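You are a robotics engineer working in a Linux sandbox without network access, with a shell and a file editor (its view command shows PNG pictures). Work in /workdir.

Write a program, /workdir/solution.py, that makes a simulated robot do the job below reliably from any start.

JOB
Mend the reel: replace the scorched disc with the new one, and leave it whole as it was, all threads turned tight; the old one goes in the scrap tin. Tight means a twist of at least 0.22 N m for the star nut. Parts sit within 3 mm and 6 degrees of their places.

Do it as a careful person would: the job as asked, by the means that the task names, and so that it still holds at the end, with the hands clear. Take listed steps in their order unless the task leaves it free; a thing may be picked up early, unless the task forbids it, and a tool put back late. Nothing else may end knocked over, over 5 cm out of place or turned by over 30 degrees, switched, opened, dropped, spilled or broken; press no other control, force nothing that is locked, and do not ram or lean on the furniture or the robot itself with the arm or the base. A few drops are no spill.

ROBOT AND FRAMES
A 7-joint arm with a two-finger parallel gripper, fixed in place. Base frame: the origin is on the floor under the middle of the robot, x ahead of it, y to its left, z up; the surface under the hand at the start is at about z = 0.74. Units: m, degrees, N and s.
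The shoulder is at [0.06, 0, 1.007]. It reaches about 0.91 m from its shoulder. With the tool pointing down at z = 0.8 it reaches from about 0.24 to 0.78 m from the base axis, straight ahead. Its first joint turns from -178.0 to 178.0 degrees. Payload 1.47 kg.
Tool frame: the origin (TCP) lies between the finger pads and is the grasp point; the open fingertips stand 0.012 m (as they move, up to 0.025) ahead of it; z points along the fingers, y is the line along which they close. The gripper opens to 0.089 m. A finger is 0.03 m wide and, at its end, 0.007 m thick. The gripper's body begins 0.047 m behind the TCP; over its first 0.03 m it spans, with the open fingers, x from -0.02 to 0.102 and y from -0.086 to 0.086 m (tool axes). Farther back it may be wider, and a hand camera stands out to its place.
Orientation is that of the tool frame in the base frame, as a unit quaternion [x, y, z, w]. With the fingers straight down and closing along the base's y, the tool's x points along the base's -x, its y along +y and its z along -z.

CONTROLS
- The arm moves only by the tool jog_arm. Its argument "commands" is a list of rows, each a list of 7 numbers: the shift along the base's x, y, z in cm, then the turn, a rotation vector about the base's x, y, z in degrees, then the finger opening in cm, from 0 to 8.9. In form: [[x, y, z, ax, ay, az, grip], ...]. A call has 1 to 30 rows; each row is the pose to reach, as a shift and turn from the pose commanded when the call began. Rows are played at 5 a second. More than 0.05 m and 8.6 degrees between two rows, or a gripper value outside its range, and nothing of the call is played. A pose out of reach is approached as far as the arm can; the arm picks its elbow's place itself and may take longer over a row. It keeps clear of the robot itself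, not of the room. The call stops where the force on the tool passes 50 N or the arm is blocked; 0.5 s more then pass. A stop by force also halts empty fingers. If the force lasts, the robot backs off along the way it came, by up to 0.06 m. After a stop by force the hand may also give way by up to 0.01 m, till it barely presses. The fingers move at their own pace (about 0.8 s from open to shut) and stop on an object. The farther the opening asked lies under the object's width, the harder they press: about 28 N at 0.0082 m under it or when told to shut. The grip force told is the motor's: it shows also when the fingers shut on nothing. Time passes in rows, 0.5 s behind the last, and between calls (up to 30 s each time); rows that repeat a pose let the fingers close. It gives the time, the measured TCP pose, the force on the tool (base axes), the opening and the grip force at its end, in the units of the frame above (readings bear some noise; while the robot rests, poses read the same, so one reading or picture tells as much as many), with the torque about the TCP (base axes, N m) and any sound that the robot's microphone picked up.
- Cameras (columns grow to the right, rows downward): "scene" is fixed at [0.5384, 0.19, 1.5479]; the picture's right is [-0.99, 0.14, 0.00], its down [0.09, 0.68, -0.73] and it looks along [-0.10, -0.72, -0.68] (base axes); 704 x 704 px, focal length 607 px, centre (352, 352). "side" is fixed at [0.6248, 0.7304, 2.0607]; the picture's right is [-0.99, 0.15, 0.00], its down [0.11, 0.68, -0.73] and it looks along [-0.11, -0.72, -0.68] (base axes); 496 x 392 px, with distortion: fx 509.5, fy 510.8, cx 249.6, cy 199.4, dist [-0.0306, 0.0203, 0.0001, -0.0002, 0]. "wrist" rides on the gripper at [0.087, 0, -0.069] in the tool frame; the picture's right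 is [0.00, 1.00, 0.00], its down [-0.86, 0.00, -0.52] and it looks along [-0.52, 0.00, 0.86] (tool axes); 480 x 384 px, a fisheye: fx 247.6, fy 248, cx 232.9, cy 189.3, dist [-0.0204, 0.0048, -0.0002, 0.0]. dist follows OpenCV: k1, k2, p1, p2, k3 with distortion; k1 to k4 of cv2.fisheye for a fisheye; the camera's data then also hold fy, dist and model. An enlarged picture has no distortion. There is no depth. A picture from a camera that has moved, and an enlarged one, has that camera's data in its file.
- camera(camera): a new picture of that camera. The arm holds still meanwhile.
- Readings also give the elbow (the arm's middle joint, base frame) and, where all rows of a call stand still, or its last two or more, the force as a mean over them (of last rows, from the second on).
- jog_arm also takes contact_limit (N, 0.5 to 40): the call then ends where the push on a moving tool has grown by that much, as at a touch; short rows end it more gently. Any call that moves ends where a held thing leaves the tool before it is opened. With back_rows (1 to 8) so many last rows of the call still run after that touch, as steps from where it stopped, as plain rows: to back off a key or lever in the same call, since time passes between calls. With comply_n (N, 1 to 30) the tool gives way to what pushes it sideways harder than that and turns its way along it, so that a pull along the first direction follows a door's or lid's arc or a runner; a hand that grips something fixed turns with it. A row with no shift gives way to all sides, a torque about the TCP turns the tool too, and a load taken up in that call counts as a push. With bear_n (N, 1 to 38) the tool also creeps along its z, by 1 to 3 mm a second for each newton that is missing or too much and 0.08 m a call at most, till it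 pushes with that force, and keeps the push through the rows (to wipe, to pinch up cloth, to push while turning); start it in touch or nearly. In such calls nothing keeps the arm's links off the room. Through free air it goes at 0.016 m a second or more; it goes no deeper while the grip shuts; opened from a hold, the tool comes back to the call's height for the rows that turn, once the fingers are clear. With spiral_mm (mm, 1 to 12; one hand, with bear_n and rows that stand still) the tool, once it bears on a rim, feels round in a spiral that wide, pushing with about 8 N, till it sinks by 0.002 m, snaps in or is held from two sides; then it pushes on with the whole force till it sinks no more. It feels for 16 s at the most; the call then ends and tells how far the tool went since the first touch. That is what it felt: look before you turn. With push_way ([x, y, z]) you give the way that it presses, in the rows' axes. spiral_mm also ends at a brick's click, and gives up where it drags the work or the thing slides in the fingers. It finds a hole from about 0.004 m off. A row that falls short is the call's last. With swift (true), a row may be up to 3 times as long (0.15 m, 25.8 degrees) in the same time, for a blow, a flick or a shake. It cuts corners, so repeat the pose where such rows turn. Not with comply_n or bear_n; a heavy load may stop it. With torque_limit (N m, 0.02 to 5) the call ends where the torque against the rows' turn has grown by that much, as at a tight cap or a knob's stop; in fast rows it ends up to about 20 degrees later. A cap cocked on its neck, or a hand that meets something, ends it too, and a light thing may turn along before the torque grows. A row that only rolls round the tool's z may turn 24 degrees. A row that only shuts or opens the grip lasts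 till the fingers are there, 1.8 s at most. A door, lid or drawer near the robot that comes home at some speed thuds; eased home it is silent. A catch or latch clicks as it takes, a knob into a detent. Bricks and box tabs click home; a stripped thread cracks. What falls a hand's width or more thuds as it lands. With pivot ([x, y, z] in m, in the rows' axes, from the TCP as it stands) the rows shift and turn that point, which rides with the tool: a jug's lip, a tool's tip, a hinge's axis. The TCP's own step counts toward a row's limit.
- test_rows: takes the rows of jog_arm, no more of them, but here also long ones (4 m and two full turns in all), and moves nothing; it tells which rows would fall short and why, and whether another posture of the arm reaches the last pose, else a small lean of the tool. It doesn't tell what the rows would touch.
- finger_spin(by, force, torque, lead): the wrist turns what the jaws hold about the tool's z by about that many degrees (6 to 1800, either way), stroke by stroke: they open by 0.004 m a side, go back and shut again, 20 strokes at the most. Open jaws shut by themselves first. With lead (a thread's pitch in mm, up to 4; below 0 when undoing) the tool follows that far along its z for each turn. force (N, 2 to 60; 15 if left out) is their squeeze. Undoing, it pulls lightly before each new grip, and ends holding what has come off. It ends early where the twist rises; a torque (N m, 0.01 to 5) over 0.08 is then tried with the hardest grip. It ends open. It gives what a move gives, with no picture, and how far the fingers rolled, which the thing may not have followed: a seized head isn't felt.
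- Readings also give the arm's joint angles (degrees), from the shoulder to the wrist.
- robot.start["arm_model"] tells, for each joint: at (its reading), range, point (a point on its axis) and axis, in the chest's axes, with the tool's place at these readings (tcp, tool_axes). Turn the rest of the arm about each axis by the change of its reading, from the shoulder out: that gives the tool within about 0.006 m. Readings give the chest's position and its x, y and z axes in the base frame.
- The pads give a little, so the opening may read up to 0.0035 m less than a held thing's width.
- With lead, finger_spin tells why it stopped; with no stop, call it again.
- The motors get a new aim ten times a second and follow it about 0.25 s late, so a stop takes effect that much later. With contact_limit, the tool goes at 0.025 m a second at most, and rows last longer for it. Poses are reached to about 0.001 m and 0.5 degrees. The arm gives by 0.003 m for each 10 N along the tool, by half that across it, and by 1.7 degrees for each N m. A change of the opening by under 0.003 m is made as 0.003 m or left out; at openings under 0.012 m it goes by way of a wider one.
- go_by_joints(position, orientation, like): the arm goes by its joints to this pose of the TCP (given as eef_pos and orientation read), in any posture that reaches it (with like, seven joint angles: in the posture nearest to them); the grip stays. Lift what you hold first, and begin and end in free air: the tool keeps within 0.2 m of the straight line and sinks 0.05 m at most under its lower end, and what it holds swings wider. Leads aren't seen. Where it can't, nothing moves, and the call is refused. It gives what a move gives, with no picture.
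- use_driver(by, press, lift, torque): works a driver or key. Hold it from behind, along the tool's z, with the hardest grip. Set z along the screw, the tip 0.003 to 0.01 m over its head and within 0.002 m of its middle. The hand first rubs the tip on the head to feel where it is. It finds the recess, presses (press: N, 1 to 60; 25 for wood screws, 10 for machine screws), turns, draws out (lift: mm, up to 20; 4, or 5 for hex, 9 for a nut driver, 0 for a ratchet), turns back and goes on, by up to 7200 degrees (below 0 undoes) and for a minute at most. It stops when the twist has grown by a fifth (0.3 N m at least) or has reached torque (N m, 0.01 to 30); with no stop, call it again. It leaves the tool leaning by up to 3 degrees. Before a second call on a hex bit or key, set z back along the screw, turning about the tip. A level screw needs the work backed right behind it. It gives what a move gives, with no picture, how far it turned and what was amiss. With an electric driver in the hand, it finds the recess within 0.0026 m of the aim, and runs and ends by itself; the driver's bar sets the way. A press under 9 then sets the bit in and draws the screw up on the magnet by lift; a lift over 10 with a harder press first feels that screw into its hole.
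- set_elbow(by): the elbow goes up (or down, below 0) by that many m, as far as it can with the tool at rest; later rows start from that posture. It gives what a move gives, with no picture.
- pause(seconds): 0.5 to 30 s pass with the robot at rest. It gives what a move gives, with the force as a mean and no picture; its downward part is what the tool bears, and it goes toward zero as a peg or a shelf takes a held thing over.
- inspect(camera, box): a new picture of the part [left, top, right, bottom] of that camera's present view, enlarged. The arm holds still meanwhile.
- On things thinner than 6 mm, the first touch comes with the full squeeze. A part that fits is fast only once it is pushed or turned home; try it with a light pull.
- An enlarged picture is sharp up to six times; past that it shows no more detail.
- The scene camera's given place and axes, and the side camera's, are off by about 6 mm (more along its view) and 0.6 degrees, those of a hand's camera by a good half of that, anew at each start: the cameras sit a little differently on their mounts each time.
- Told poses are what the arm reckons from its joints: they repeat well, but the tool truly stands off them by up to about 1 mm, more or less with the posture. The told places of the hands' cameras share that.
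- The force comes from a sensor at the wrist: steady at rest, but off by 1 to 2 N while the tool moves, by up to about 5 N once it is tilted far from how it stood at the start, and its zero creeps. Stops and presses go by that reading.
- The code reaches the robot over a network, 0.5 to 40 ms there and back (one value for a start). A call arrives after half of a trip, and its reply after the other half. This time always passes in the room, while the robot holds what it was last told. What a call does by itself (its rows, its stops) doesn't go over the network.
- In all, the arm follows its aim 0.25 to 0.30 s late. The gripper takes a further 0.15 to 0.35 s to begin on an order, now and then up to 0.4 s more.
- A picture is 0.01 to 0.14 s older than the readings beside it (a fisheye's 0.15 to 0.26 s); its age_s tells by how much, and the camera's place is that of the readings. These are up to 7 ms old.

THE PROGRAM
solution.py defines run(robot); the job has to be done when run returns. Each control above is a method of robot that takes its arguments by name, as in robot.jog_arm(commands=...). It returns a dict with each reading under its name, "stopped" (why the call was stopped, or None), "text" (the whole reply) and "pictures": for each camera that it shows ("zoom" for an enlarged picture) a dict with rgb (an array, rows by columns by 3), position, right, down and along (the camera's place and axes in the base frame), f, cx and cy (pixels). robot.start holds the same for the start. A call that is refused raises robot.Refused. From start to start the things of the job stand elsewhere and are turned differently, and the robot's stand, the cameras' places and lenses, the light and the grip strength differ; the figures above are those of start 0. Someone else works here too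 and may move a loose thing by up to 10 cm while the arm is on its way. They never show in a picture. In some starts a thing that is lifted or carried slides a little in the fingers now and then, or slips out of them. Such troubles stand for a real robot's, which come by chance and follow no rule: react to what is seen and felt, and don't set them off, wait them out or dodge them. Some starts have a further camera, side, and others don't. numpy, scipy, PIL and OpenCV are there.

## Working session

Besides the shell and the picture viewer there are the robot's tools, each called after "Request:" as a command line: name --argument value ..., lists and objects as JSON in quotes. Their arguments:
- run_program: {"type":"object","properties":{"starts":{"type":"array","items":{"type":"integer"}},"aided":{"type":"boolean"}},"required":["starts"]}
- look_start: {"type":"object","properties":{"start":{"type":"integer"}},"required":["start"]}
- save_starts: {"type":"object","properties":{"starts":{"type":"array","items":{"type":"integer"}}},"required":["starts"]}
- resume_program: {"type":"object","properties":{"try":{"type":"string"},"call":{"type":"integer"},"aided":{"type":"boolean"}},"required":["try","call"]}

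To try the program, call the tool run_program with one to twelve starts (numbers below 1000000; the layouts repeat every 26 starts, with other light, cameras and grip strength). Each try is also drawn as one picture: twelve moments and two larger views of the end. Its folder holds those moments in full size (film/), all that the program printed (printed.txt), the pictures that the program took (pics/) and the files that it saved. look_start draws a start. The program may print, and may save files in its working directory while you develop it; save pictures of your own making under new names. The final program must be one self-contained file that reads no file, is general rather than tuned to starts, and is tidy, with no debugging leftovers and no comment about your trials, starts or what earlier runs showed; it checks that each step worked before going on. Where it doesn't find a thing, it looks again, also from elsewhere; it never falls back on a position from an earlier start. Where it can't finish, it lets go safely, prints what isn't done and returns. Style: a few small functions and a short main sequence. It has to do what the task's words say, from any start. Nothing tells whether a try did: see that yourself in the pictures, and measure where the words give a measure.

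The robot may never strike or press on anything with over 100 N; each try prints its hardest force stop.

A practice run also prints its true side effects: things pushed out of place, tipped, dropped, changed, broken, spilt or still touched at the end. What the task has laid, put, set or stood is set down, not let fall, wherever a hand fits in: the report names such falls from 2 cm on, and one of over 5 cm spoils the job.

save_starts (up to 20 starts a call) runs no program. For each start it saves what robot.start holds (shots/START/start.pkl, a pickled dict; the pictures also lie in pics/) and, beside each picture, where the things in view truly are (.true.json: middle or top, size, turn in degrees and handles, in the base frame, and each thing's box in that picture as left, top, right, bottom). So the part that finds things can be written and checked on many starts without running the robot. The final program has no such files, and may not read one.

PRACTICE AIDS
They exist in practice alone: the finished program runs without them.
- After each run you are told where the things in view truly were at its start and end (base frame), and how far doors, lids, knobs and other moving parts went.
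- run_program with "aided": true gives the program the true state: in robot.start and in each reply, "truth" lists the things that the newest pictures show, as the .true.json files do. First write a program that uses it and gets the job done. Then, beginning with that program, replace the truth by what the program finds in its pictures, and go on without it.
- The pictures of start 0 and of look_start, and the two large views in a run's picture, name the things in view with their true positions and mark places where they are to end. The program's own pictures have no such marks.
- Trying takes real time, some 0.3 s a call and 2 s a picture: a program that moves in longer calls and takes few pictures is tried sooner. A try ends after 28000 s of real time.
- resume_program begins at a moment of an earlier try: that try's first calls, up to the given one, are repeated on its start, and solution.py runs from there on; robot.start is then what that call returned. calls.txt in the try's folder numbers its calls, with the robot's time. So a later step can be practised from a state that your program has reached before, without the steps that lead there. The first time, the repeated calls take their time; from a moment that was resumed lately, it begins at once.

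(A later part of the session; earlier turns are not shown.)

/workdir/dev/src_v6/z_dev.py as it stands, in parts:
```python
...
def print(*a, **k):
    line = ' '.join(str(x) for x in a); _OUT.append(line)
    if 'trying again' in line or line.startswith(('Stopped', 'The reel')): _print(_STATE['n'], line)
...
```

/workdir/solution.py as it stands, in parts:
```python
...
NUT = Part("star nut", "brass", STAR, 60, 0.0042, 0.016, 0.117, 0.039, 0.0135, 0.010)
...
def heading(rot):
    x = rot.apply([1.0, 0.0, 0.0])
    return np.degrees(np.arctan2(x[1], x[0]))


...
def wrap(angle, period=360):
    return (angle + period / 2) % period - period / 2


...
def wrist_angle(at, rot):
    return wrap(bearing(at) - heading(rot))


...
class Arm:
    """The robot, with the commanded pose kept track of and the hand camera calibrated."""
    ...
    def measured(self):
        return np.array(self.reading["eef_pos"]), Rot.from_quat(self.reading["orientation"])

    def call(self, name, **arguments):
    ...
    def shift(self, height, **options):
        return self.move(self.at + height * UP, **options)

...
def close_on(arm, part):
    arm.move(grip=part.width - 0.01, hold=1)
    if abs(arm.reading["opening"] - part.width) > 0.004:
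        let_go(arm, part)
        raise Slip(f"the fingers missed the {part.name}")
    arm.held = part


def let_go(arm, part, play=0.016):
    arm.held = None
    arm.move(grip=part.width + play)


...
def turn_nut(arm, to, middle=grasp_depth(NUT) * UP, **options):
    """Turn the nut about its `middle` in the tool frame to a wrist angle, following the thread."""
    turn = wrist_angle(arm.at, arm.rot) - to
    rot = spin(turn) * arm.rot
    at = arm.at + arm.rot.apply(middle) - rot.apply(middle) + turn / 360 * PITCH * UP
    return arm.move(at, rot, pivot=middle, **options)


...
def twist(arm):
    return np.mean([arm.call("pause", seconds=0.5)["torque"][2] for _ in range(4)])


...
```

View /workdir/runs/040_start66/film.png

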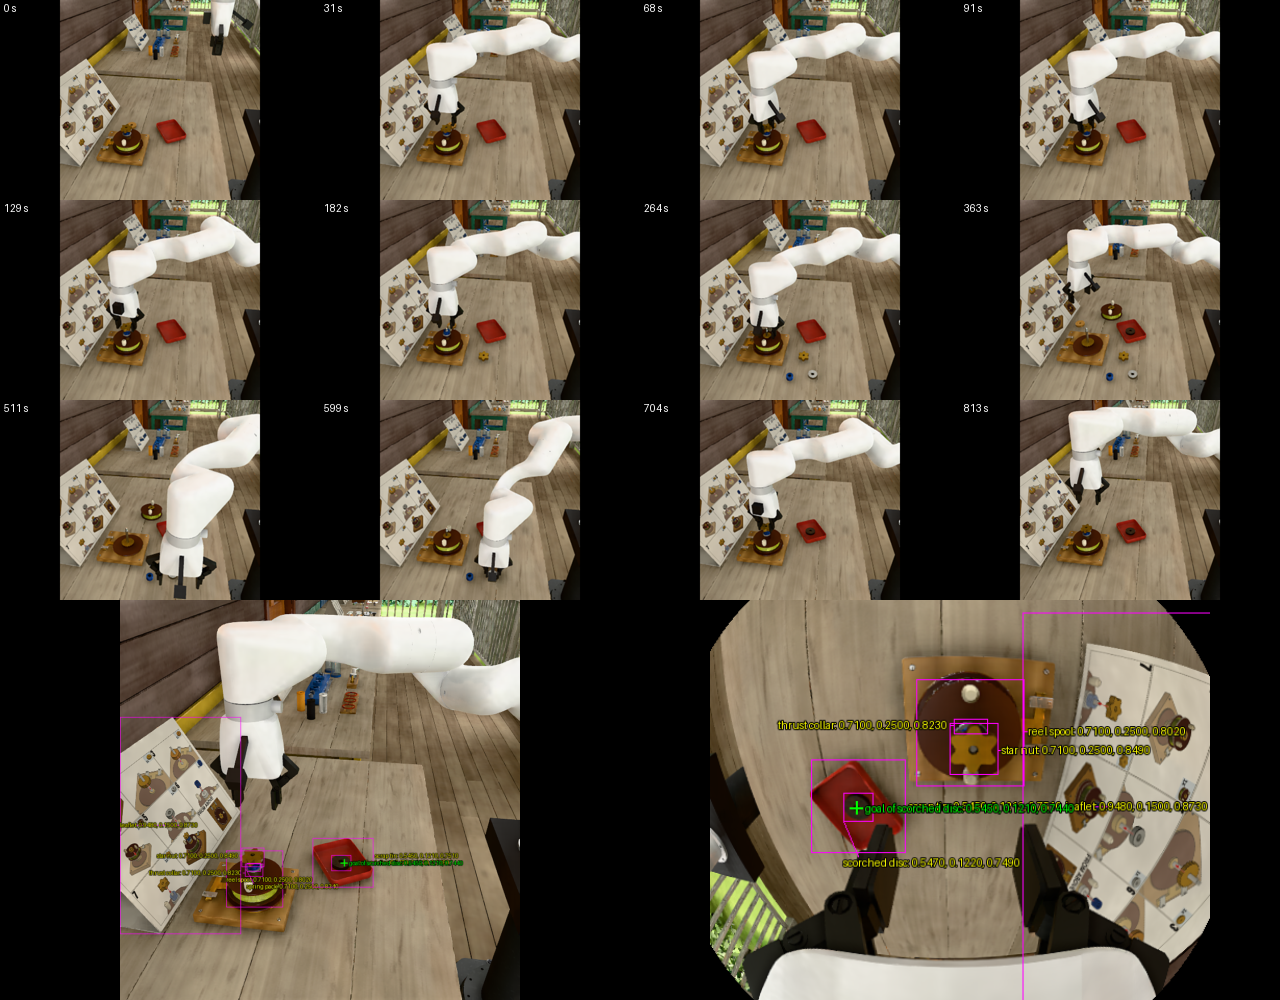

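```bash
cd /workdir; wc -l runs/040_start71/calls.txt; grep -n -i "contact\|stop" runs/040_start71/calls.txt | head -5; head -c 1500 runs/040_start71/calls.txt; ls runs/040_start71/pics | head -80
```

```text
449 runs/040_start71/calls.txt
1 1.1 s pause
2 1.1 s camera
3 2.1 s pause
4 2.1 s camera
5 3.2 s pause
6 3.2 s camera
7 5.0 s go_by_joints
8 6.3 s jog_arm
9 7.4 s pause
10 7.4 s inspect
11 12.8 s jog_arm
12 13.8 s pause
13 13.8 s inspect
14 14.8 s jog_arm
15 15.8 s pause
16 15.8 s inspect
17 18.2 s jog_arm
18 19.2 s pause
19 19.2 s inspect
20 20.2 s jog_arm
21 21.2 s pause
22 21.2 s inspect
23 24.0 s jog_arm
24 25.1 s pause
25 25.1 s inspect
26 27.1 s jog_arm
27 28.1 s pause
28 28.1 s inspect
29 29.6 s jog_arm
30 31.6 s jog_arm
31 33.0 s jog_arm
32 34.0 s jog_arm
33 34.8 s jog_arm
34 36.0 s jog_arm
35 38.3 s jog_arm
36 39.7 s jog_arm
37 42.5 s jog_arm
38 43.6 s jog_arm
39 44.3 s jog_arm
40 45.7 s jog_arm
41 48.7 s jog_arm
42 50.0 s jog_arm
43 53.0 s jog_arm
44 54.1 s jog_arm
45 54.9 s jog_arm
46 56.0 s jog_arm
47 59.0 s jog_arm
48 60.4 s jog_arm
49 63.3 s jog_arm
50 64.5 s jog_arm
51 65.2 s jog_arm
52 66.4 s jog_arm
53 69.3 s jog_arm
54 70.9 s jog_arm
55 73.9 s jog_arm
56 75.1 s jog_arm
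57 75.9 s jog_arm
58 77.2 s jog_arm
59 80.2 s jog_arm
60 81.8 s jog_arm
61 84.7 s jog_arm
62 85.9 s jog_arm
63 86.7 s jog_arm
64 87.8 s jog_arm
65 90.8 s jog_arm
66 92.2 s jog_arm
67 95.1 s jog_arm
68 96.3 s jog_arm
69 97.0 s jog_arm
70 98.2 s jog_arm
71 101.2 s jog_arm
72 102.7 s jog_arm
73 105.7 s jog_arm
74 106.9 s jog_arm
75 107.7 s jog_arm
76 108.8 s jog_arm
77 112.0 s jog_arm
78 113.5 s jog_arm
79 116.5 s jog_arm
80 117.7 s jog_arm
81 118.5 s jog_arm
82 119.6 s jog_arm
83 122.6 s jog_arm
84 124.2 s jog_arm
85 127.1 s 000_scene.json
000_scene.png
000_side.json
000_side.png
000_wrist.json
000_wrist.png
002_wrist.json
002_wrist.png
004_scene.json
004_scene.png
006_side.json
006_side.png
011_zoom.json
011_zoom.png
015_zoom.json
015_zoom.png
018_zoom.json
018_zoom.png
022_zoom.json
022_zoom.png
025_zoom.json
025_zoom.png
029_zoom.json
029_zoom.png
032_zoom.json
032_zoom.png
119_zoom.json
119_zoom.png
128_zoom.json
128_zoom.png
132_zoom.json
132_zoom.png
136_zoom.json
136_zoom.png
140_zoom.json
140_zoom.png
150_zoom.json
150_zoom.png
157_zoom.json
157_zoom.png
161_zoom.json
161_zoom.png
165_zoom.json
165_zoom.png
168_zoom.json
168_zoom.png
179_zoom.json
179_zoom.png
186_zoom.json
186_zoom.png
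190_zoom.json
190_zoom.png
194_zoom.json
194_zoom.png
197_zoom.json
197_zoom.png
207_zoom.json
207_zoom.png
215_zoom.json
215_zoom.png
218_zoom.json
218_zoom.png
222_zoom.json
222_zoom.png
226_zoom.json
226_zoom.png
234_zoom.json
234_zoom.png
239_zoom.json
239_zoom.png
246_zoom.json
246_zoom.png
254_zoom.json
254_zoom.png
257_zoom.json
257_zoom.png
260_zoom.json
260_zoom.png
264_zoom.json
264_zoom.png
```

```bash
cd /workdir; python3 - <<'E'
import glob, cv2, numpy as np, os
def sheet(run, lo, hi, out):
    fs=[f for f in sorted(glob.glob(f'runs/{run}/pics/*.png')) if lo<=int(os.path.basename(f)[:3])<=hi]
    ims=[]
    for f in fs:
        im=cv2.imread(f); im=cv2.resize(im,(260,260)); cv2.putText(im,os.path.basename(f)[:-4],(4,16),0,0.5,(0,255,255),1); ims.append(im)
    while len(ims)%5: ims.append(np.zeros_like(ims[0]))
    cv2.imwrite(out,np.vstack([np.hstack(ims[i:i+5]) for i in range(0,len(ims),5)]))
    print(len(fs))
sheet('040_start71',234,330,'dev/s71.png')
E
ls runs/040_start74/pics/*.png | xargs -n1 basename | tr '\n' ' '
```

```text
19
000_scene.png 000_side.png 000_wrist.png 002_wrist.png 004_scene.png 006_side.png 011_zoom.png 015_zoom.png 018_zoom.png 022_zoom.png 025_zoom.png 029_zoom.png 032_zoom.png 120_zoom.png 129_zoom.png 133_zoom.png 137_zoom.png 141_zoom.png 151_zoom.png 160_zoom.png 164_zoom.png 168_zoom.png 171_zoom.png 182_zoom.png 189_zoom.png 193_zoom.png 197_zoom.png 200_zoom.png 210_zoom.png 218_zoom.png 221_zoom.png 225_zoom.png 229_zoom.png 237_zoom.png 241_zoom.png 248_zoom.png 255_zoom.png 260_zoom.png 265_zoom.png 268_zoom.png 277_zoom.png 285_zoom.png 288_zoom.png 292_zoom.png 296_zoom.png 305_zoom.png 313_zoom.png 316_zoom.png 320_zoom.png 323_zoom.png 333_zoom.png 340_zoom.png 343_zoom.png 348_zoom.png 351_zoom.png 360_zoom.png 366_zoom.png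 375_zoom.png 385_zoom.png 388_zoom.png 392_zoom.png 395_zoom.png 405_zoom.png 490_zoom.png 493_zoom.png 
```

View /workdir/dev/s71.png

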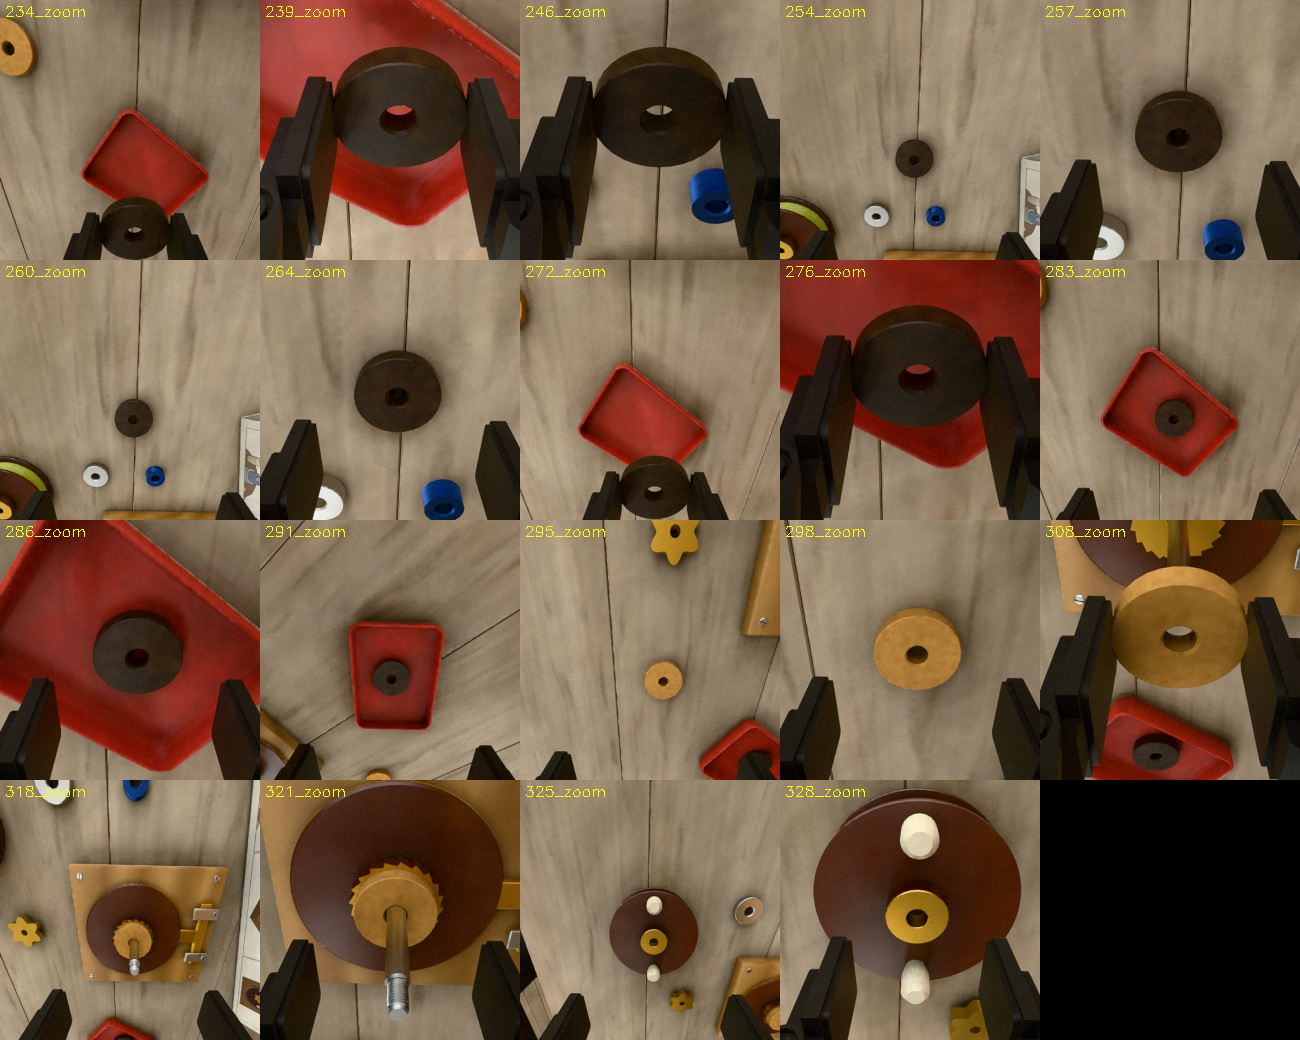

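Request:
run_program --starts '[76,77,78,79,80,81,82,83,84,85,86,87]'

```text
start 76: the program ran to its end; ended at 665 s after 442 calls; force stops 0; side effects: none; picture: runs/041_start76/film.png
truly, at the start (base frame, m): new disc middle [0.502, 0.146, 0.745], turned -125.0 degrees; reel spool middle [0.66, 0.35, 0.802], turned -90.0 degrees; thrust collar middle [0.66, 0.35, 0.823], turned -90.0 degrees; spring pack middle [0.66, 0.35, 0.834], turned -90.0 degrees; star nut middle [0.66, 0.35, 0.849], turned -90.0 degrees; scrap top [0.693, 0.143, 0.744], turned -56.0 degrees
truly, at the end (base frame, m): new disc middle [0.66, 0.35, 0.786], turned -124.0 degrees; reel spool middle [0.66, 0.35, 0.802], turned -90.0 degrees; thrust collar middle [0.66, 0.35, 0.823], turned -89.0 degrees; spring pack middle [0.66, 0.35, 0.834], turned -90.0 degrees; star nut middle [0.66, 0.35, 0.849], turned 33.0 degrees; scorched disc middle [0.692, 0.15, 0.749], turned 39.0 degrees; scrap top [0.693, 0.143, 0.744], turned -56.0 degrees; scrap tin middle [0.693, 0.143, 0.751], turned -56.0 degrees; leaflet middle [0.931, 0.352, 0.873], turned -87.0 degrees
The reel is mended, and the scorched disc is in the scrap tin.

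start 77: the program ran to its end; ended at 843 s after 531 calls; force stops 0; side effects: none; picture: runs/041_start77/film.png
truly, at the start (base frame, m): new disc middle [0.717, 0.143, 0.745], turned -22.0 degrees; reel spool middle [0.66, 0.3, 0.802], turned -90.0 degrees; thrust collar middle [0.66, 0.3, 0.823], turned -90.0 degrees; spring pack middle [0.66, 0.3, 0.834], turned -90.0 degrees; star nut middle [0.66, 0.3, 0.849], turned -90.0 degrees; scrap top [0.704, -0.048, 0.744], turned -80.0 degrees
truly, at the end (base frame, m): new disc middle [0.66, 0.3, 0.786], turned -92.0 degrees; reel spool middle [0.659, 0.3, 0.802], turned -90.0 degrees; thrust collar middle [0.66, 0.3, 0.823], turned -110.0 degrees; spring pack middle [0.66, 0.3, 0.834], turned 53.0 degrees; star nut middle [0.66, 0.3, 0.849], turned -90.0 degrees; scorched disc middle [0.702, -0.046, 0.749], turned 30.0 degrees; scrap top [0.704, -0.048, 0.744], turned -80.0 degrees; leaflet middle [0.945, 0.208, 0.873], turned -94.0 degrees; scrap tin middle [0.704, -0.048, 0.751], turned -80.0 degrees
the star nut left the fingers; trying again
the star nut had to be moved to a clear spot first; trying again
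The reel is mended, and the scorched disc is in the scrap tin.

start 78: the program ran to its end; ended at 670 s after 449 calls; force stops 0; side effects: none; picture: runs/041_start78/film.png
truly, at the start (base frame, m): new disc middle [0.414, -0.455, 0.745], turned 172.0 degrees; reel spool middle [0.538, -0.396, 0.802], turned -135.0 degrees; thrust collar middle [0.538, -0.396, 0.823], turned -135.0 degrees; spring pack middle [0.538, -0.396, 0.834], turned -135.0 degrees; star nut middle [0.538, -0.396, 0.849], turned -135.0 degrees; scrap top [0.457, -0.653, 0.744], turned -98.0 degrees
truly, at the end (base frame, m): new disc middle [0.538, -0.395, 0.786], turned -178.0 degrees; reel spool middle [0.538, -0.395, 0.802], turned -134.0 degrees; thrust collar middle [0.538, -0.396, 0.823], turned -134.0 degrees; spring pack middle [0.537, -0.396, 0.834], turned -134.0 degrees; star nut middle [0.538, -0.396, 0.849], turned -15.0 degrees; scorched disc middle [0.46, -0.654, 0.749], turned -25.0 degrees; scrap top [0.457, -0.653, 0.744], turned -98.0 degrees; leaflet middle [0.798, -0.544, 0.873], turned -133.0 degrees; scrap tin middle [0.457, -0.653, 0.751], turned -98.0 degrees
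The reel is mended, and the scorched disc is in the scrap tin.

start 79: the program ran to its end; ended at 660 s after 450 calls; force stops 0; side effects: none; picture: runs/041_start79/film.png
truly, at the start (base frame, m): new disc middle [0.613, -0.003, 0.745], turned 113.0 degrees; reel spool middle [0.66, 0.2, 0.802], turned -90.0 degrees; thrust collar middle [0.66, 0.2, 0.823], turned -90.0 degrees; spring pack middle [0.66, 0.2, 0.834], turned -90.0 degrees; star nut middle [0.66, 0.2, 0.849], turned -90.0 degrees; scrap top [0.717, -0.026, 0.744], turned -96.0 degrees
truly, at the end (base frame, m): new disc middle [0.66, 0.2, 0.786], turned 105.0 degrees; reel spool middle [0.66, 0.2, 0.802], turned -89.0 degrees; thrust collar middle [0.66, 0.2, 0.823], turned -109.0 degrees; spring pack middle [0.66, 0.2, 0.834], turned -90.0 degrees; star nut middle [0.66, 0.2, 0.849], turned 31.0 degrees; scorched disc middle [0.715, -0.027, 0.749], turned 21.0 degrees; scrap top [0.717, -0.026, 0.744], turned -96.0 degrees; scrap tin middle [0.717, -0.026, 0.751], turned -96.0 degrees; leaflet middle [0.98, 0.098, 0.873], turned -90.0 degrees
the spool left the fingers; trying again
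The reel is mended, and the scorched disc is in the scrap tin.

start 80: the program ran to its end; ended at 628 s after 419 calls; force stops 0; side effects: none; picture: runs/041_start80/film.png
truly, at the start (base frame, m): new disc middle [0.777, 0.052, 0.745], turned -147.0 degrees; reel spool middle [0.66, 0.2, 0.802], turned -90.0 degrees; thrust collar middle [0.66, 0.2, 0.823], turned -90.0 degrees; spring pack middle [0.66, 0.2, 0.834], turned -90.0 degrees; star nut middle [0.66, 0.2, 0.849], turned -90.0 degrees; scrap top [0.662, -0.096, 0.744], turned -85.0 degrees; scrap tin middle [0.662, -0.096, 0.751], turned -85.0 degrees
truly, at the end (base frame, m): new disc middle [0.66, 0.2, 0.786], turned 153.0 degrees; reel spool middle [0.66, 0.2, 0.802], turned -89.0 degrees; thrust collar middle [0.66, 0.2, 0.823], turned -89.0 degrees; spring pack middle [0.66, 0.2, 0.834], turned 140.0 degrees; star nut middle [0.66, 0.2, 0.849], turned 33.0 degrees; scorched disc middle [0.661, -0.093, 0.749], turned -180.0 degrees; scrap top [0.662, -0.096, 0.744], turned -85.0 degrees; leaflet middle [0.978, 0.226, 0.873], turned -79.0 degrees; scrap tin middle [0.662, -0.096, 0.751], turned -85.0 degrees
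The reel is mended, and the scorched disc is in the scrap tin.

start 81: the program ran to its end; ended at 785 s after 496 calls; force stops 0; side effects: none; picture: runs/041_start81/film.png
truly, at the start (base frame, m): new disc middle [0.638, 0.117, 0.745], turned -14.0 degrees; reel spool middle [0.66, 0.3, 0.802], turned -90.0 degrees; thrust collar middle [0.66, 0.3, 0.823], turned -90.0 degrees; spring pack middle [0.66, 0.3, 0.834], turned -90.0 degrees; star nut middle [0.66, 0.3, 0.849], turned -90.0 degrees; scrap top [0.764, 0.028, 0.744], turned -123.0 degrees; scrap tin middle [0.764, 0.028, 0.751], turned -123.0 degrees
truly, at the end (base frame, m): new disc middle [0.66, 0.3, 0.786], turned -14.0 degrees; reel spool middle [0.66, 0.3, 0.802], turned -90.0 degrees; thrust collar middle [0.66, 0.3, 0.823], turned -126.0 degrees; spring pack middle [0.66, 0.3, 0.834], turned -89.0 degrees; star nut middle [0.66, 0.3, 0.849], turned 33.0 degrees; scorched disc middle [0.766, 0.028, 0.749], turned -30.0 degrees; scrap top [0.764, 0.028, 0.744], turned -123.0 degrees; leaflet middle [0.931, 0.355, 0.873], turned -106.0 degrees; scrap tin middle [0.764, 0.028, 0.751], turned -123.0 degrees
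The reel is mended, and the scorched disc is in the scrap tin.

start 82: the program ran to its end; ended at 682 s after 427 calls; force stops 0; side effects: none; picture: runs/041_start82/film.png
truly, at the start (base frame, m): new disc middle [0.664, 0.108, 0.745], turned 79.0 degrees; reel spool middle [0.66, 0.25, 0.802], turned -90.0 degrees; thrust collar middle [0.66, 0.25, 0.823], turned -90.0 degrees; spring pack middle [0.66, 0.25, 0.834], turned -90.0 degrees; star nut middle [0.66, 0.25, 0.849], turned -90.0 degrees; scrap top [0.665, -0.085, 0.744], turned -115.0 degrees
truly, at the end (base frame, m): new disc middle [0.66, 0.25, 0.786], turned 78.0 degrees; reel spool middle [0.66, 0.25, 0.802], turned -90.0 degrees; thrust collar middle [0.66, 0.25, 0.823], turned -89.0 degrees; spring pack middle [0.66, 0.25, 0.834], turned -90.0 degrees; star nut middle [0.66, 0.25, 0.849], turned 32.0 degrees; scorched disc middle [0.663, -0.081, 0.749], turned -61.0 degrees; scrap top [0.665, -0.085, 0.744], turned -115.0 degrees; leaflet middle [0.892, 0.255, 0.873], turned -87.0 degrees; scrap tin middle [0.665, -0.085, 0.751], turned -115.0 degrees
The reel is mended, and the scorched disc is in the scrap tin.

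start 83: the program ran to its end; ended at 647 s after 422 calls; force stops 0; side effects: none; picture: runs/041_start83/film.png
truly, at the start (base frame, m): new disc middle [0.706, 0.015, 0.745], turned 112.0 degrees; reel spool middle [0.66, 0.2, 0.802], turned -90.0 degrees; thrust collar middle [0.66, 0.2, 0.823], turned -90.0 degrees; spring pack middle [0.66, 0.2, 0.834], turned -90.0 degrees; star nut middle [0.66, 0.2, 0.849], turned -90.0 degrees; scrap top [0.712, -0.13, 0.744], turned -55.0 degrees
truly, at the end (base frame, m): new disc middle [0.66, 0.2, 0.786], turned 53.0 degrees; reel spool middle [0.661, 0.2, 0.802], turned -89.0 degrees; thrust collar middle [0.66, 0.2, 0.823], turned -88.0 degrees; spring pack middle [0.66, 0.2, 0.834], turned 140.0 degrees; star nut middle [0.66, 0.2, 0.849], turned 32.0 degrees; scorched disc middle [0.71, -0.128, 0.749], turned 20.0 degrees; scrap top [0.712, -0.13, 0.744], turned -55.0 degrees; leaflet middle [0.913, 0.285, 0.873], turned -80.0 degrees; scrap tin middle [0.712, -0.13, 0.751], turned -55.0 degrees
The reel is mended, and the scorched disc is in the scrap tin.

start 84: the program ran to its end; ended at 637 s after 423 calls; force stops 0; side effects: none; picture: runs/041_start84/film.png
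truly, at the start (base frame, m): new disc middle [0.61, -0.404, 0.745], turned -170.0 degrees; reel spool middle [0.714, -0.219, 0.802], turned -135.0 degrees; thrust collar middle [0.714, -0.219, 0.823], turned -135.0 degrees; spring pack middle [0.714, -0.219, 0.834], turned -135.0 degrees; star nut middle [0.714, -0.219, 0.849], turned -135.0 degrees; scrap top [0.493, -0.306, 0.744], turned 14.0 degrees; scrap tin middle [0.493, -0.306, 0.751], turned 14.0 degrees
truly, at the end (base frame, m): new disc middle [0.714, -0.22, 0.786], turned 129.0 degrees; reel spool middle [0.715, -0.219, 0.802], turned -135.0 degrees; thrust collar middle [0.714, -0.219, 0.823], turned -145.0 degrees; spring pack middle [0.714, -0.219, 0.834], turned -134.0 degrees; star nut middle [0.714, -0.219, 0.849], turned -10.0 degrees; scorched disc middle [0.494, -0.304, 0.749], turned -116.0 degrees; scrap top [0.493, -0.306, 0.744], turned 14.0 degrees; scrap tin middle [0.493, -0.306, 0.751], turned 14.0 degrees; leaflet middle [0.94, -0.454, 0.873], turned -119.0 degrees
The reel is mended, and the scorched disc is in the scrap tin.

start 85: the program ran to its end; ended at 713 s after 472 calls; force stops 0; side effects: none; picture: runs/041_start85/film.png
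truly, at the start (base frame, m): new disc middle [0.597, 0.091, 0.745], turned -71.0 degrees; reel spool middle [0.66, 0.3, 0.802], turned -90.0 degrees; thrust collar middle [0.66, 0.3, 0.823], turned -90.0 degrees; spring pack middle [0.66, 0.3, 0.834], turned -90.0 degrees; star nut middle [0.66, 0.3, 0.849], turned -90.0 degrees; scrap top [0.722, 0.026, 0.744], turned -96.0 degrees
truly, at the end (base frame, m): new disc middle [0.66, 0.3, 0.786], turned -71.0 degrees; reel spool middle [0.66, 0.3, 0.802], turned -90.0 degrees; thrust collar middle [0.66, 0.3, 0.823], turned -110.0 degrees; spring pack middle [0.66, 0.3, 0.834], turned 129.0 degrees; star nut middle [0.66, 0.3, 0.849], turned -30.0 degrees; scorched disc middle [0.718, 0.03, 0.749], turned -31.0 degrees; scrap top [0.722, 0.026, 0.744], turned -96.0 degrees; leaflet middle [0.937, 0.237, 0.873], turned -95.0 degrees; scrap tin middle [0.722, 0.026, 0.751], turned -96.0 degrees
the spring pack left the fingers; trying again
the star nut sits askew in the fingers; trying again
The reel is mended, and the scorched disc is in the scrap tin.

start 86: the program ran to its end; ended at 721 s after 463 calls; force stops 0; side effects: none; picture: runs/041_start86/film.png
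truly, at the start (base frame, m): new disc middle [0.564, 0.013, 0.745], turned -113.0 degrees; reel spool middle [0.66, 0.2, 0.802], turned -90.0 degrees; thrust collar middle [0.66, 0.2, 0.823], turned -90.0 degrees; spring pack middle [0.66, 0.2, 0.834], turned -90.0 degrees; star nut middle [0.66, 0.2, 0.849], turned -90.0 degrees; scrap top [0.682, -0.024, 0.744], turned -64.0 degrees
truly, at the end (base frame, m): new disc middle [0.66, 0.2, 0.786], turned -113.0 degrees; reel spool middle [0.66, 0.2, 0.802], turned -91.0 degrees; thrust collar middle [0.66, 0.2, 0.823], turned -110.0 degrees; spring pack middle [0.66, 0.2, 0.834], turned -90.0 degrees; star nut middle [0.66, 0.2, 0.849], turned 33.0 degrees; scorched disc middle [0.681, -0.024, 0.749], turned 29.0 degrees; scrap top [0.682, -0.024, 0.744], turned -65.0 degrees; scrap tin middle [0.682, -0.024, 0.751], turned -65.0 degrees; leaflet middle [0.987, 0.206, 0.873], turned -107.0 degrees
The reel is mended, and the scorched disc is in the scrap tin.

start 87: the program ran to its end; ended at 623 s after 411 calls; force stops 0; side effects: none; picture: runs/041_start87/film.png
truly, at the start (base frame, m): new disc middle [0.449, -0.453, 0.745], turned 146.0 degrees; reel spool middle [0.608, -0.325, 0.802], turned -135.0 degrees; thrust collar middle [0.608, -0.325, 0.823], turned -135.0 degrees; spring pack middle [0.608, -0.325, 0.834], turned -135.0 degrees; star nut middle [0.608, -0.325, 0.849], turned -135.0 degrees; scrap top [0.429, -0.624, 0.744], turned -130.0 degrees
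truly, at the end (base frame, m): new disc middle [0.608, -0.325, 0.786], turned 146.0 degrees; reel spool middle [0.608, -0.325, 0.802], turned -134.0 degrees; thrust collar middle [0.609, -0.325, 0.823], turned -155.0 degrees; spring pack middle [0.609, -0.325, 0.834], turned -134.0 degrees; star nut middle [0.608, -0.325, 0.849], turned -7.0 degrees; scorched disc middle [0.43, -0.625, 0.749], turned -25.0 degrees; scrap top [0.429, -0.624, 0.744], turned -130.0 degrees; leaflet middle [0.865, -0.575, 0.873], turned -127.0 degrees; scrap tin middle [0.429, -0.624, 0.751], turned -130.0 degrees
The reel is mended, and the scorched disc is in the scrap tin.
```

```bash
cd /workdir; cp solution.py dev/final_56a7.py; tail -32 runs/041_start87/calls.txt; echo; tail -32 runs/041_start84/calls.txt; ls dev
```

```text
380 584.5 s jog_arm
381 587.5 s jog_arm
382 588.9 s jog_arm
383 592.6 s jog_arm
384 593.8 s jog_arm
385 596.8 s jog_arm
386 598.4 s jog_arm
387 599.3 s jog_arm
388 600.1 s jog_arm
389 600.9 s jog_arm
390 601.7 s jog_arm
391 602.4 s jog_arm
392 603.2 s jog_arm
393 604.2 s pause
394 605.2 s pause
395 606.2 s pause
396 607.2 s pause
397 608.8 s jog_arm
398 609.6 s jog_arm
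399 610.6 s pause
400 611.6 s pause
401 612.6 s pause
402 613.6 s pause
403 615.8 s jog_arm
404 616.8 s jog_arm
405 617.8 s jog_arm
406 618.8 s pause
407 618.8 s inspect
408 620.3 s jog_arm
409 621.3 s pause
410 621.3 s inspect
411 622.8 s jog_arm

392 605.2 s pause
393 606.2 s pause
394 607.3 s pause
395 608.0 s jog_arm
396 609.1 s pause
397 610.1 s pause
398 611.1 s pause
399 612.1 s pause
400 613.0 s jog_arm
401 614.0 s pause
402 615.1 s pause
403 616.1 s pause
404 617.1 s pause
405 617.9 s jog_arm
406 618.9 s pause
407 619.9 s pause
408 620.9 s pause
409 622.0 s pause
410 622.7 s jog_arm
411 623.8 s pause
412 624.8 s pause
413 625.8 s pause
414 626.8 s pause
415 628.4 s jog_arm
416 629.4 s jog_arm
417 630.9 s jog_arm
418 631.9 s pause
419 632.0 s inspect
420 634.0 s jog_arm
421 635.0 s pause
422 635.0 s inspect
423 636.5 s jog_arm
D.pkl
base.py
cal2.pkl
col.py
e1.py
e2.py
e3.py
e4.py
e5.py
e6.py
e7.py
e8.py
e9.py
f1.py
f2.py
final_56a7.py
g1.py
geo.py
lay.py
lib.py
looks.pkl
m1.py
m2.py
mk_looks.py
s1.py
s2.py
s3.py
s4.py
s4r.py
s5.py
s6.py
s7.py
s71.png
s8.py
s9.py
side_cases.pkl
side_cmp.py
side_eval.py
side_f.pkl
side_fp.pkl
side_o.pkl
side_test.py
side_test2.py
slips.py
src_v1
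src_v2
src_v3
src_v4
src_v5
src_v6
sub.py
t1.py
t2.py
t3.py
t4.py
t5.py
t6.py
turns.py
v1.py
x_axial.py
x_break.py
x_break2.py
x_drop.py
x_more.py
x_odd.py
x_spin.py
x_wedge.py
```

```bash
cd /workdir; cat dev/x_break2.py; echo ------; cat dev/x_break.py
```

```text
def _nut(arm):
    for t in arm.reading.get('truth') or []:
        if t['name'] == 'star nut': return t.get('yaw'), t.get('centre')
def breakaway(arm, bench, label):
    pose = find(arm, bench, NUT)
    rot = bench.grip_turn(NUT, pose)
    zero = twist(arm)
    grasp(arm, bench, NUT, point(bench.axis, pose.at[2]) - rot.apply(grasp_depth(NUT) * UP), rot)
    out = []
    for n in range(22):
        turn_nut(arm, wrist_angle(arm.at, arm.rot) - (1 if n < 8 else 4))
        first = arm.reading['torque'][2] - zero
        tw = twist(arm) - zero
        out.append('%.2f/%.2f@%s' % (first, tw, _nut(arm)[0]))
    _print(label, ' '.join(out))
    let_go(arm, NUT)
    arm.shift(0.08)
def _run(robot):
    arm = Arm(robot)
    bench = survey(arm)
    glance(bench, robot.start["pictures"].values(), (TIN, NEW_DISC))

    shift_part(arm, bench, NUT, park)
    shift_part(arm, bench, SPRING, park); shift_part(arm, bench, NUT, screw_on)
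    breakaway(arm, bench, 'as left')
------

def _nut(arm):
    for t in arm.reading.get('truth') or []:
        if t['name'] == 'star nut': return t.get('yaw'), t.get('centre')
def breakaway(arm, bench, label):
    pose = find(arm, bench, NUT)
    rot = bench.grip_turn(NUT, pose)
    zero = twist(arm)
    grasp(arm, bench, NUT, point(bench.axis, pose.at[2]) - rot.apply(grasp_depth(NUT) * UP), rot)
    out = []
    for n in range(22):
        turn_nut(arm, wrist_angle(arm.at, arm.rot) - (1 if n < 8 else 4))
        first = arm.reading['torque'][2] - zero
        tw = twist(arm) - zero
        out.append('%.2f/%.2f@%s' % (first, tw, _nut(arm)[0]))
    _print(label, ' '.join(out))
    let_go(arm, NUT)
    arm.shift(0.08)
def _run(robot):
    arm = Arm(robot)
    bench = survey(arm)
    glance(bench, robot.start["pictures"].values(), (TIN, NEW_DISC))
    breakaway(arm, bench, 'as found')
    shift_part(arm, bench, NUT, park)
    shift_part(arm, bench, NUT, screw_on)
    breakaway(arm, bench, 'as left')
```

```bash
cd /workdir; cat > dev/x_probe.py <<'E'


def run(robot):
    """Probe: from the open fingers round the tightened nut, close, turn on a little, then undo."""
    arm = Arm.__new__(Arm)
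    arm.robot, arm.reading, arm.held, arm.mount = robot, robot.start, None, np.zeros(6)
    arm.at, arm.rot = arm.measured()
    arm.grip = NUT.width + 0.016
    print('opening', arm.reading['opening'], 'at', arm.at, 'heading', heading(arm.rot))
    zero = twist(arm)
    h0 = heading(arm.measured()[1])
    close_on(arm, NUT)
    print('closed', round(twist(arm) - zero, 3), arm.reading['opening'])
    out = []
    for n in range(26):
        turn_nut(arm, wrist_angle(arm.at, arm.rot) - (1.5 if n < 16 else 4))
        first = arm.reading['torque'][2] - zero
        tw = twist(arm) - zero
        out.append('%+.1f: %.2f/%.2f (%.1f)' % (wrap(heading(arm.measured()[1]) - h0), first, tw, 1000 * arm.reading['opening']))
    print('\n'.join(out))
    let_go(arm, NUT)
    arm.shift(0.1)
    arm.call('camera', camera='wrist')
E
cat dev/final_56a7.py dev/x_probe.py > solution.py
```

```text
(no output)
```

Request:
resume_program --try "041_start87" --call 403

```text
start 87: the program ran to its end; ended at 756 s after 142 calls; force stops 0; side effects: none; picture: runs/042_start87/film.png
truly, at the start (base frame, m): new disc middle [0.449, -0.453, 0.745], turned 146.0 degrees; reel spool middle [0.608, -0.325, 0.802], turned -135.0 degrees; thrust collar middle [0.608, -0.325, 0.823], turned -135.0 degrees; spring pack middle [0.608, -0.325, 0.834], turned -135.0 degrees; star nut middle [0.608, -0.325, 0.849], turned -135.0 degrees; scrap top [0.429, -0.624, 0.744], turned -130.0 degrees
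truly, at the end (base frame, m): new disc middle [0.608, -0.325, 0.786], turned 147.0 degrees; reel spool middle [0.608, -0.325, 0.802], turned -134.0 degrees; thrust collar middle [0.609, -0.325, 0.823], turned -154.0 degrees; spring pack middle [0.609, -0.325, 0.835], turned -133.0 degrees; star nut middle [0.608, -0.325, 0.849], turned 55.0 degrees; scorched disc middle [0.43, -0.625, 0.749], turned -25.0 degrees; scrap top [0.429, -0.624, 0.744], turned -130.0 degrees; leaflet middle [0.865, -0.575, 0.873], turned -127.0 degrees; scrap tin middle [0.429, -0.624, 0.751], turned -130.0 degrees
opening 0.0551 at [ 0.6085 -0.3249  0.8682] heading 51.4390707054001
closed 0.155 0.0391
+1.0: -0.28/-0.02 (39.1)
+2.5: -0.38/-0.11 (39.1)
+4.0: -0.24/-0.12 (39.1)
+5.3: -0.34/-0.14 (39.1)
+6.9: -0.41/-0.13 (39.1)
+8.4: -0.39/-0.15 (39.1)
+10.2: -0.40/-0.15 (39.1)
+11.5: -0.23/-0.13 (39.1)
+12.8: -0.22/-0.06 (39.1)
+14.6: -0.31/-0.10 (39.1)
+16.1: -0.28/-0.10 (39.1)
+17.5: -0.14/-0.08 (39.1)
+18.9: -0.18/-0.08 (39.1)
+20.7: -0.23/-0.06 (39.1)
+22.0: -0.20/-0.03 (39.1)
+23.4: -0.18/-0.06 (39.1)
+27.7: -0.14/-0.05 (39.1)
+31.4: -0.16/-0.06 (39.1)
+35.6: -0.15/-0.06 (39.1)
+39.7: -0.10/-0.06 (39.1)
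+43.7: -0.12/-0.06 (39.1)
+47.3: -0.10/-0.06 (39.1)
+51.6: -0.09/-0.02 (39.1)
+55.6: -0.03/-0.03 (39.1)
+59.5: -0.06/-0.03 (39.1)
+63.7: -0.05/-0.02 (39.1)
```

```bash
cd /workdir; cp dev/final_56a7.py solution.py; md5sum solution.py; grep -l "as left\|as found" runs/*/printed.txt | while read f; do echo "== $f"; grep "as left\|as found" $f; tail -8 $(dirname $f)/solution.py | grep -n "shift_part\|breakaway"; grep -n "^TIGHT" $(dirname $f)/solution.py; done
```

```text
56a7dbfc090241f221c430847346e0b3  solution.py
== runs/025_start39/printed.txt
as found -0.07/-0.03@-89.0 -0.10/-0.05@-88.0 -0.10/-0.03@-87.0 -0.10/-0.02@-86.0 -0.07/-0.02@-85.0 -0.06/-0.04@-84.0 -0.08/-0.02@-83.0 -0.10/-0.04@-82.0 -0.08/-0.02@-78.0 -0.08/-0.04@-74.0 -0.01/-0.03@-70.0 -0.05/0.01@-66.0 -0.01/-0.02@-62.0 -0.05/-0.02@-58.0 -0.06/0.01@-54.0 0.01/-0.03@-50.0 -0.01/-0.01@-46.0 0.01/-0.02@-42.0 -0.05/-0.02@-38.0 -0.02/-0.01@-34.0 -0.05/-0.00@-30.0 -0.06/-0.01@-26.0
as left -0.46/-0.10@-136.0 -0.40/-0.13@-135.0 -0.30/-0.12@-134.0 -0.33/-0.15@-134.0 -0.47/-0.19@-133.0 -0.28/-0.20@-132.0 -0.35/-0.17@-131.0 -0.31/-0.17@-130.0 -0.36/-0.23@-126.0 -0.33/-0.10@-122.0 -0.14/-0.11@-118.0 -0.11/-0.08@-113.0 -0.19/-0.10@-110.0 -0.08/-0.06@-105.0 -0.15/-0.04@-101.0 -0.13/-0.05@-98.0 -0.12/-0.02@-94.0 -0.01/-0.02@-89.0 0.02/-0.04@-85.0 -0.01/0.02@-81.0 -0.07/-0.02@-77.0 -0.00/-0.01@-73.0
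5:    breakaway(arm, bench, 'as found')
6:    shift_part(arm, bench, NUT, park)
7:    shift_part(arm, bench, NUT, screw_on)
8:    breakaway(arm, bench, 'as left')
20:TIGHT = 0.28                        # N m
== runs/025_start40/printed.txt
as found -0.09/-0.03@-89.0 -0.10/-0.02@-88.0 -0.10/-0.04@-87.0 -0.07/-0.03@-86.0 -0.07/-0.03@-85.0 -0.09/-0.03@-84.0 -0.08/-0.04@-83.0 -0.07/-0.03@-82.0 -0.07/-0.03@-78.0 -0.07/-0.05@-74.0 -0.07/-0.04@-70.0 -0.05/-0.04@-66.0 -0.06/-0.04@-62.0 -0.04/-0.01@-58.0 -0.04/-0.03@-54.0 -0.04/-0.03@-50.0 -0.05/-0.03@-46.0 -0.03/-0.01@-42.0 -0.04/-0.01@-38.0 -0.05/-0.03@-34.0 -0.04/-0.03@-30.0 -0.04/-0.03@-25.0
as left -0.34/-0.19@-157.0 -0.30/-0.17@-157.0 -0.49/-0.17@-155.0 -0.39/-0.18@-155.0 -0.45/-0.21@-154.0 -0.49/-0.13@-153.0 -0.41/-0.24@-152.0 -0.46/-0.24@-151.0 -0.36/-0.15@-146.0 -0.27/-0.12@-142.0 -0.23/-0.11@-138.0 -0.22/-0.09@-134.0 -0.12/-0.06@-130.0 -0.09/-0.06@-126.0 -0.12/-0.05@-122.0 -0.12/-0.05@-118.0 -0.10/-0.07@-114.0 -0.10/-0.04@-110.0 -0.09/-0.03@-106.0 -0.09/-0.05@-102.0 -0.07/-0.04@-98.0 -0.06/-0.00@-94.0
5:    breakaway(arm, bench, 'as found')
6:    shift_part(arm, bench, NUT, park)
7:    shift_part(arm, bench, NUT, screw_on)
8:    breakaway(arm, bench, 'as left')
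20:TIGHT = 0.28                        # N m
== runs/025_start45/printed.txt
as found -0.10/-0.03@-89.0 -0.06/-0.02@-88.0 -0.06/-0.01@-87.0 -0.05/-0.01@-86.0 -0.04/-0.03@-85.0 -0.09/-0.03@-84.0 -0.09/-0.03@-83.0 -0.05/-0.03@-82.0 -0.06/-0.04@-78.0 -0.03/-0.04@-74.0 -0.07/-0.03@-70.0 -0.06/-0.04@-66.0 -0.04/-0.03@-62.0 -0.05/-0.02@-58.0 -0.04/-0.02@-54.0 -0.04/-0.02@-50.0 -0.04/-0.03@-46.0 -0.03/-0.02@-42.0 -0.04/-0.03@-38.0 -0.04/-0.03@-33.0 -0.04/-0.03@-30.0 -0.04/-0.02@-26.0
as left -0.50/-0.20@-156.0 -0.46/-0.18@-155.0 -0.54/-0.22@-154.0 -0.40/-0.21@-154.0 -0.52/-0.19@-152.0 -0.46/-0.23@-152.0 -0.40/-0.14@-150.0 -0.44/-0.22@-150.0 -0.40/-0.15@-145.0 -0.23/-0.15@-141.0 -0.30/-0.07@-137.0 -0.19/-0.06@-133.0 -0.14/-0.06@-129.0 -0.13/-0.01@-125.0 -0.16/-0.04@-120.0 -0.14/-0.04@-117.0 -0.12/-0.02@-112.0 -0.09/-0.05@-109.0 -0.05/-0.01@-105.0 -0.05/-0.05@-101.0 -0.08/-0.04@-96.0 -0.06/-0.03@-92.0
5:    breakaway(arm, bench, 'as found')
6:    shift_part(arm, bench, NUT, park)
7:    shift_part(arm, bench, NUT, screw_on)
8:    breakaway(arm, bench, 'as left')
20:TIGHT = 0.28                        # N m
== runs/025_start49/printed.txt
as found -0.09/-0.03@-134.0 -0.11/-0.06@-133.0 -0.07/-0.02@-132.0 -0.09/-0.03@-131.0 -0.06/-0.03@-130.0 -0.05/-0.02@-129.0 -0.09/-0.04@-128.0 -0.09/-0.02@-127.0 -0.07/-0.02@-123.0 -0.03/-0.04@-119.0 -0.06/-0.02@-115.0 -0.06/-0.02@-111.0 -0.03/-0.02@-107.0 -0.02/-0.01@-103.0 0.02/0.01@-99.0 0.00/0.01@-95.0 -0.04/0.01@-91.0 -0.03/-0.01@-87.0 0.01/-0.00@-83.0 0.01/-0.01@-79.0 0.01/-0.01@-75.0 -0.05/-0.00@-71.0
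as left -0.16/-0.06@153.0 -0.32/-0.12@154.0 -0.42/-0.17@154.0 -0.60/-0.21@155.0 -0.38/-0.20@156.0 -0.45/-0.20@157.0 -0.40/-0.20@157.0 -0.54/-0.22@159.0 -0.48/-0.11@163.0 -0.35/-0.23@167.0 -0.21/-0.12@171.0 -0.17/-0.10@175.0 -0.19/-0.09@179.0 -0.19/-0.07@-176.0 -0.13/-0.06@-173.0 -0.11/-0.04@-169.0 -0.06/-0.01@-165.0 -0.10/-0.03@-161.0 -0.05/-0.03@-157.0 -0.04/-0.04@-153.0 -0.06/-0.03@-149.0 0.01/0.00@-145.0
5:    breakaway(arm, bench, 'as found')
6:    shift_part(arm, bench, NUT, park)
7:    shift_part(arm, bench, NUT, screw_on)
8:    breakaway(arm, bench, 'as left')
20:TIGHT = 0.28                        # N m
== runs/026_start39/printed.txt
as left -0.27/-0.24@92.0 -0.29/-0.25@93.0 -0.28/-0.25@94.0 -0.27/-0.24@94.0 -0.28/-0.20@95.0 -0.28/-0.26@96.0 -0.28/-0.24@97.0 -0.27/-0.23@98.0 -0.23/-0.22@102.0 -0.17/-0.15@106.0 -0.13/-0.11@110.0 -0.07/-0.06@114.0 -0.02/-0.03@119.0 -0.01/-0.02@123.0 -0.01/-0.01@127.0 -0.02/-0.01@131.0 -0.01/-0.00@135.0 -0.02/-0.01@139.0 0.01/0.01@143.0 0.00/0.01@147.0 0.00/0.01@151.0 0.00/0.01@155.0
6:    shift_part(arm, bench, NUT, park)
7:    shift_part(arm, bench, SPRING, park); shift_part(arm, bench, NUT, screw_on)
8:    breakaway(arm, bench, 'as left')
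20:TIGHT = 0.28                        # N m
== runs/026_start45/printed.txt
as left -0.29/-0.29@66.0 -0.29/-0.29@67.0 -0.29/-0.27@68.0 -0.29/-0.26@69.0 -0.29/-0.26@70.0 -0.29/-0.27@71.0 -0.26/-0.24@72.0 -0.26/-0.26@73.0 -0.22/-0.20@77.0 -0.18/-0.17@81.0 -0.12/-0.11@85.0 -0.08/-0.07@89.0 -0.04/-0.04@93.0 -0.02/-0.03@98.0 -0.02/-0.02@101.0 -0.02/-0.03@106.0 -0.02/-0.01@110.0 -0.02/-0.01@114.0 -0.02/-0.01@118.0 -0.03/-0.02@122.0 -0.02/-0.02@126.0 -0.02/-0.03@130.0
6:    shift_part(arm, bench, NUT, park)
7:    shift_part(arm, bench, SPRING, park); shift_part(arm, bench, NUT, screw_on)
8:    breakaway(arm, bench, 'as left')
20:TIGHT = 0.28                        # N m
```

```bash
cd /workdir; cat > dev/x_probe2.py <<'E'


def _nut(arm):
    for t in arm.reading.get('truth') or []:
        if t['name'] == 'star nut': return t.get('yaw')


def run(robot):
    """Probe: from the open fingers round the nearly tight nut, close and turn on in steps."""
    arm = Arm.__new__(Arm)
    arm.robot, arm.reading, arm.held, arm.mount = robot, robot.start, None, np.zeros(6)
    arm.at, arm.rot = arm.measured()
    arm.grip = NUT.width + 0.016
    arm.call('camera', camera='wrist')
    zero = twist(arm)
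    h0 = heading(arm.measured()[1])
    close_on(arm, NUT)
    print('closed', round(twist(arm) - zero, 3), arm.reading['opening'], arm.reading['grasp_force'], _nut(arm))
    for n in range(18):
        turn_nut(arm, wrist_angle(arm.at, arm.rot) + 4)
        first = arm.reading['torque'][2] - zero
        text = arm.reading['text']
        tw = twist(arm) - zero
        print('%+.1f: %.2f/%.2f (%.1f) nut %s' % (wrap(heading(arm.measured()[1]) - h0), first, tw, 1000 * arm.reading['opening'], _nut(arm)),
              [l for l in text.splitlines() if 'sound' in l or 'crack' in l])
    let_go(arm, NUT)
    arm.shift(0.1)
    arm.call('camera', camera='wrist')
E
cat dev/final_56a7.py dev/x_probe2.py > solution.py
```

```text
(no output)
```

Request:
resume_program --try "041_start87" --call 385 --aided true

```text
start 87: the program ran to its end; ended at 698 s after 103 calls; force stops 0; side effects: none; picture: runs/043_start87/film.png
truly, at the start (base frame, m): new disc middle [0.449, -0.453, 0.745], turned 146.0 degrees; reel spool middle [0.608, -0.325, 0.802], turned -135.0 degrees; thrust collar middle [0.608, -0.325, 0.823], turned -135.0 degrees; spring pack middle [0.608, -0.325, 0.834], turned -135.0 degrees; star nut middle [0.608, -0.325, 0.849], turned -135.0 degrees; scrap top [0.429, -0.624, 0.744], turned -130.0 degrees
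truly, at the end (base frame, m): new disc middle [0.608, -0.325, 0.786], turned 146.0 degrees; reel spool middle [0.608, -0.325, 0.802], turned -134.0 degrees; thrust collar middle [0.609, -0.325, 0.823], turned -155.0 degrees; spring pack middle [0.609, -0.325, 0.834], turned -134.0 degrees; star nut middle [0.608, -0.325, 0.849], turned -16.0 degrees; scorched disc middle [0.43, -0.625, 0.749], turned -25.0 degrees; scrap top [0.429, -0.624, 0.744], turned -130.0 degrees; leaflet middle [0.865, -0.575, 0.873], turned -127.0 degrees; scrap tin middle [0.429, -0.624, 0.751], turned -130.0 degrees
closed -0.005 0.0388 25.0 29.0
-4.0: 0.14/0.06 (38.8) nut 25.0 []
-7.8: 0.17/0.07 (38.8) nut 22.0 []
-11.9: 0.13/0.06 (38.8) nut 17.0 []
-15.9: 0.12/0.08 (38.8) nut 14.0 []
-19.9: 0.27/0.10 (38.8) nut 10.0 []
-23.7: 0.29/0.12 (39.1) nut 6.0 []
-27.9: 0.40/0.13 (39.1) nut 2.0 []
-31.7: 0.19/0.14 (39.1) nut -1.0 []
-35.5: 0.51/0.25 (39.1) nut -5.0 []
-39.7: 0.64/0.18 (39.1) nut -9.0 []
-43.7: 0.72/0.27 (39.5) nut -12.0 []
-47.5: 0.58/0.30 (39.9) nut -13.0 []
-51.3: 0.64/0.37 (40.7) nut -14.0 []
-55.4: 0.75/0.41 (41.4) nut -15.0 []
-59.3: 0.62/0.31 (42.6) nut -15.0 []
-63.3: 0.52/0.26 (42.9) nut -16.0 []
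-67.7: 0.45/0.19 (43.7) nut -16.0 []
-71.9: 0.37/0.18 (44.1) nut -16.0 []
```

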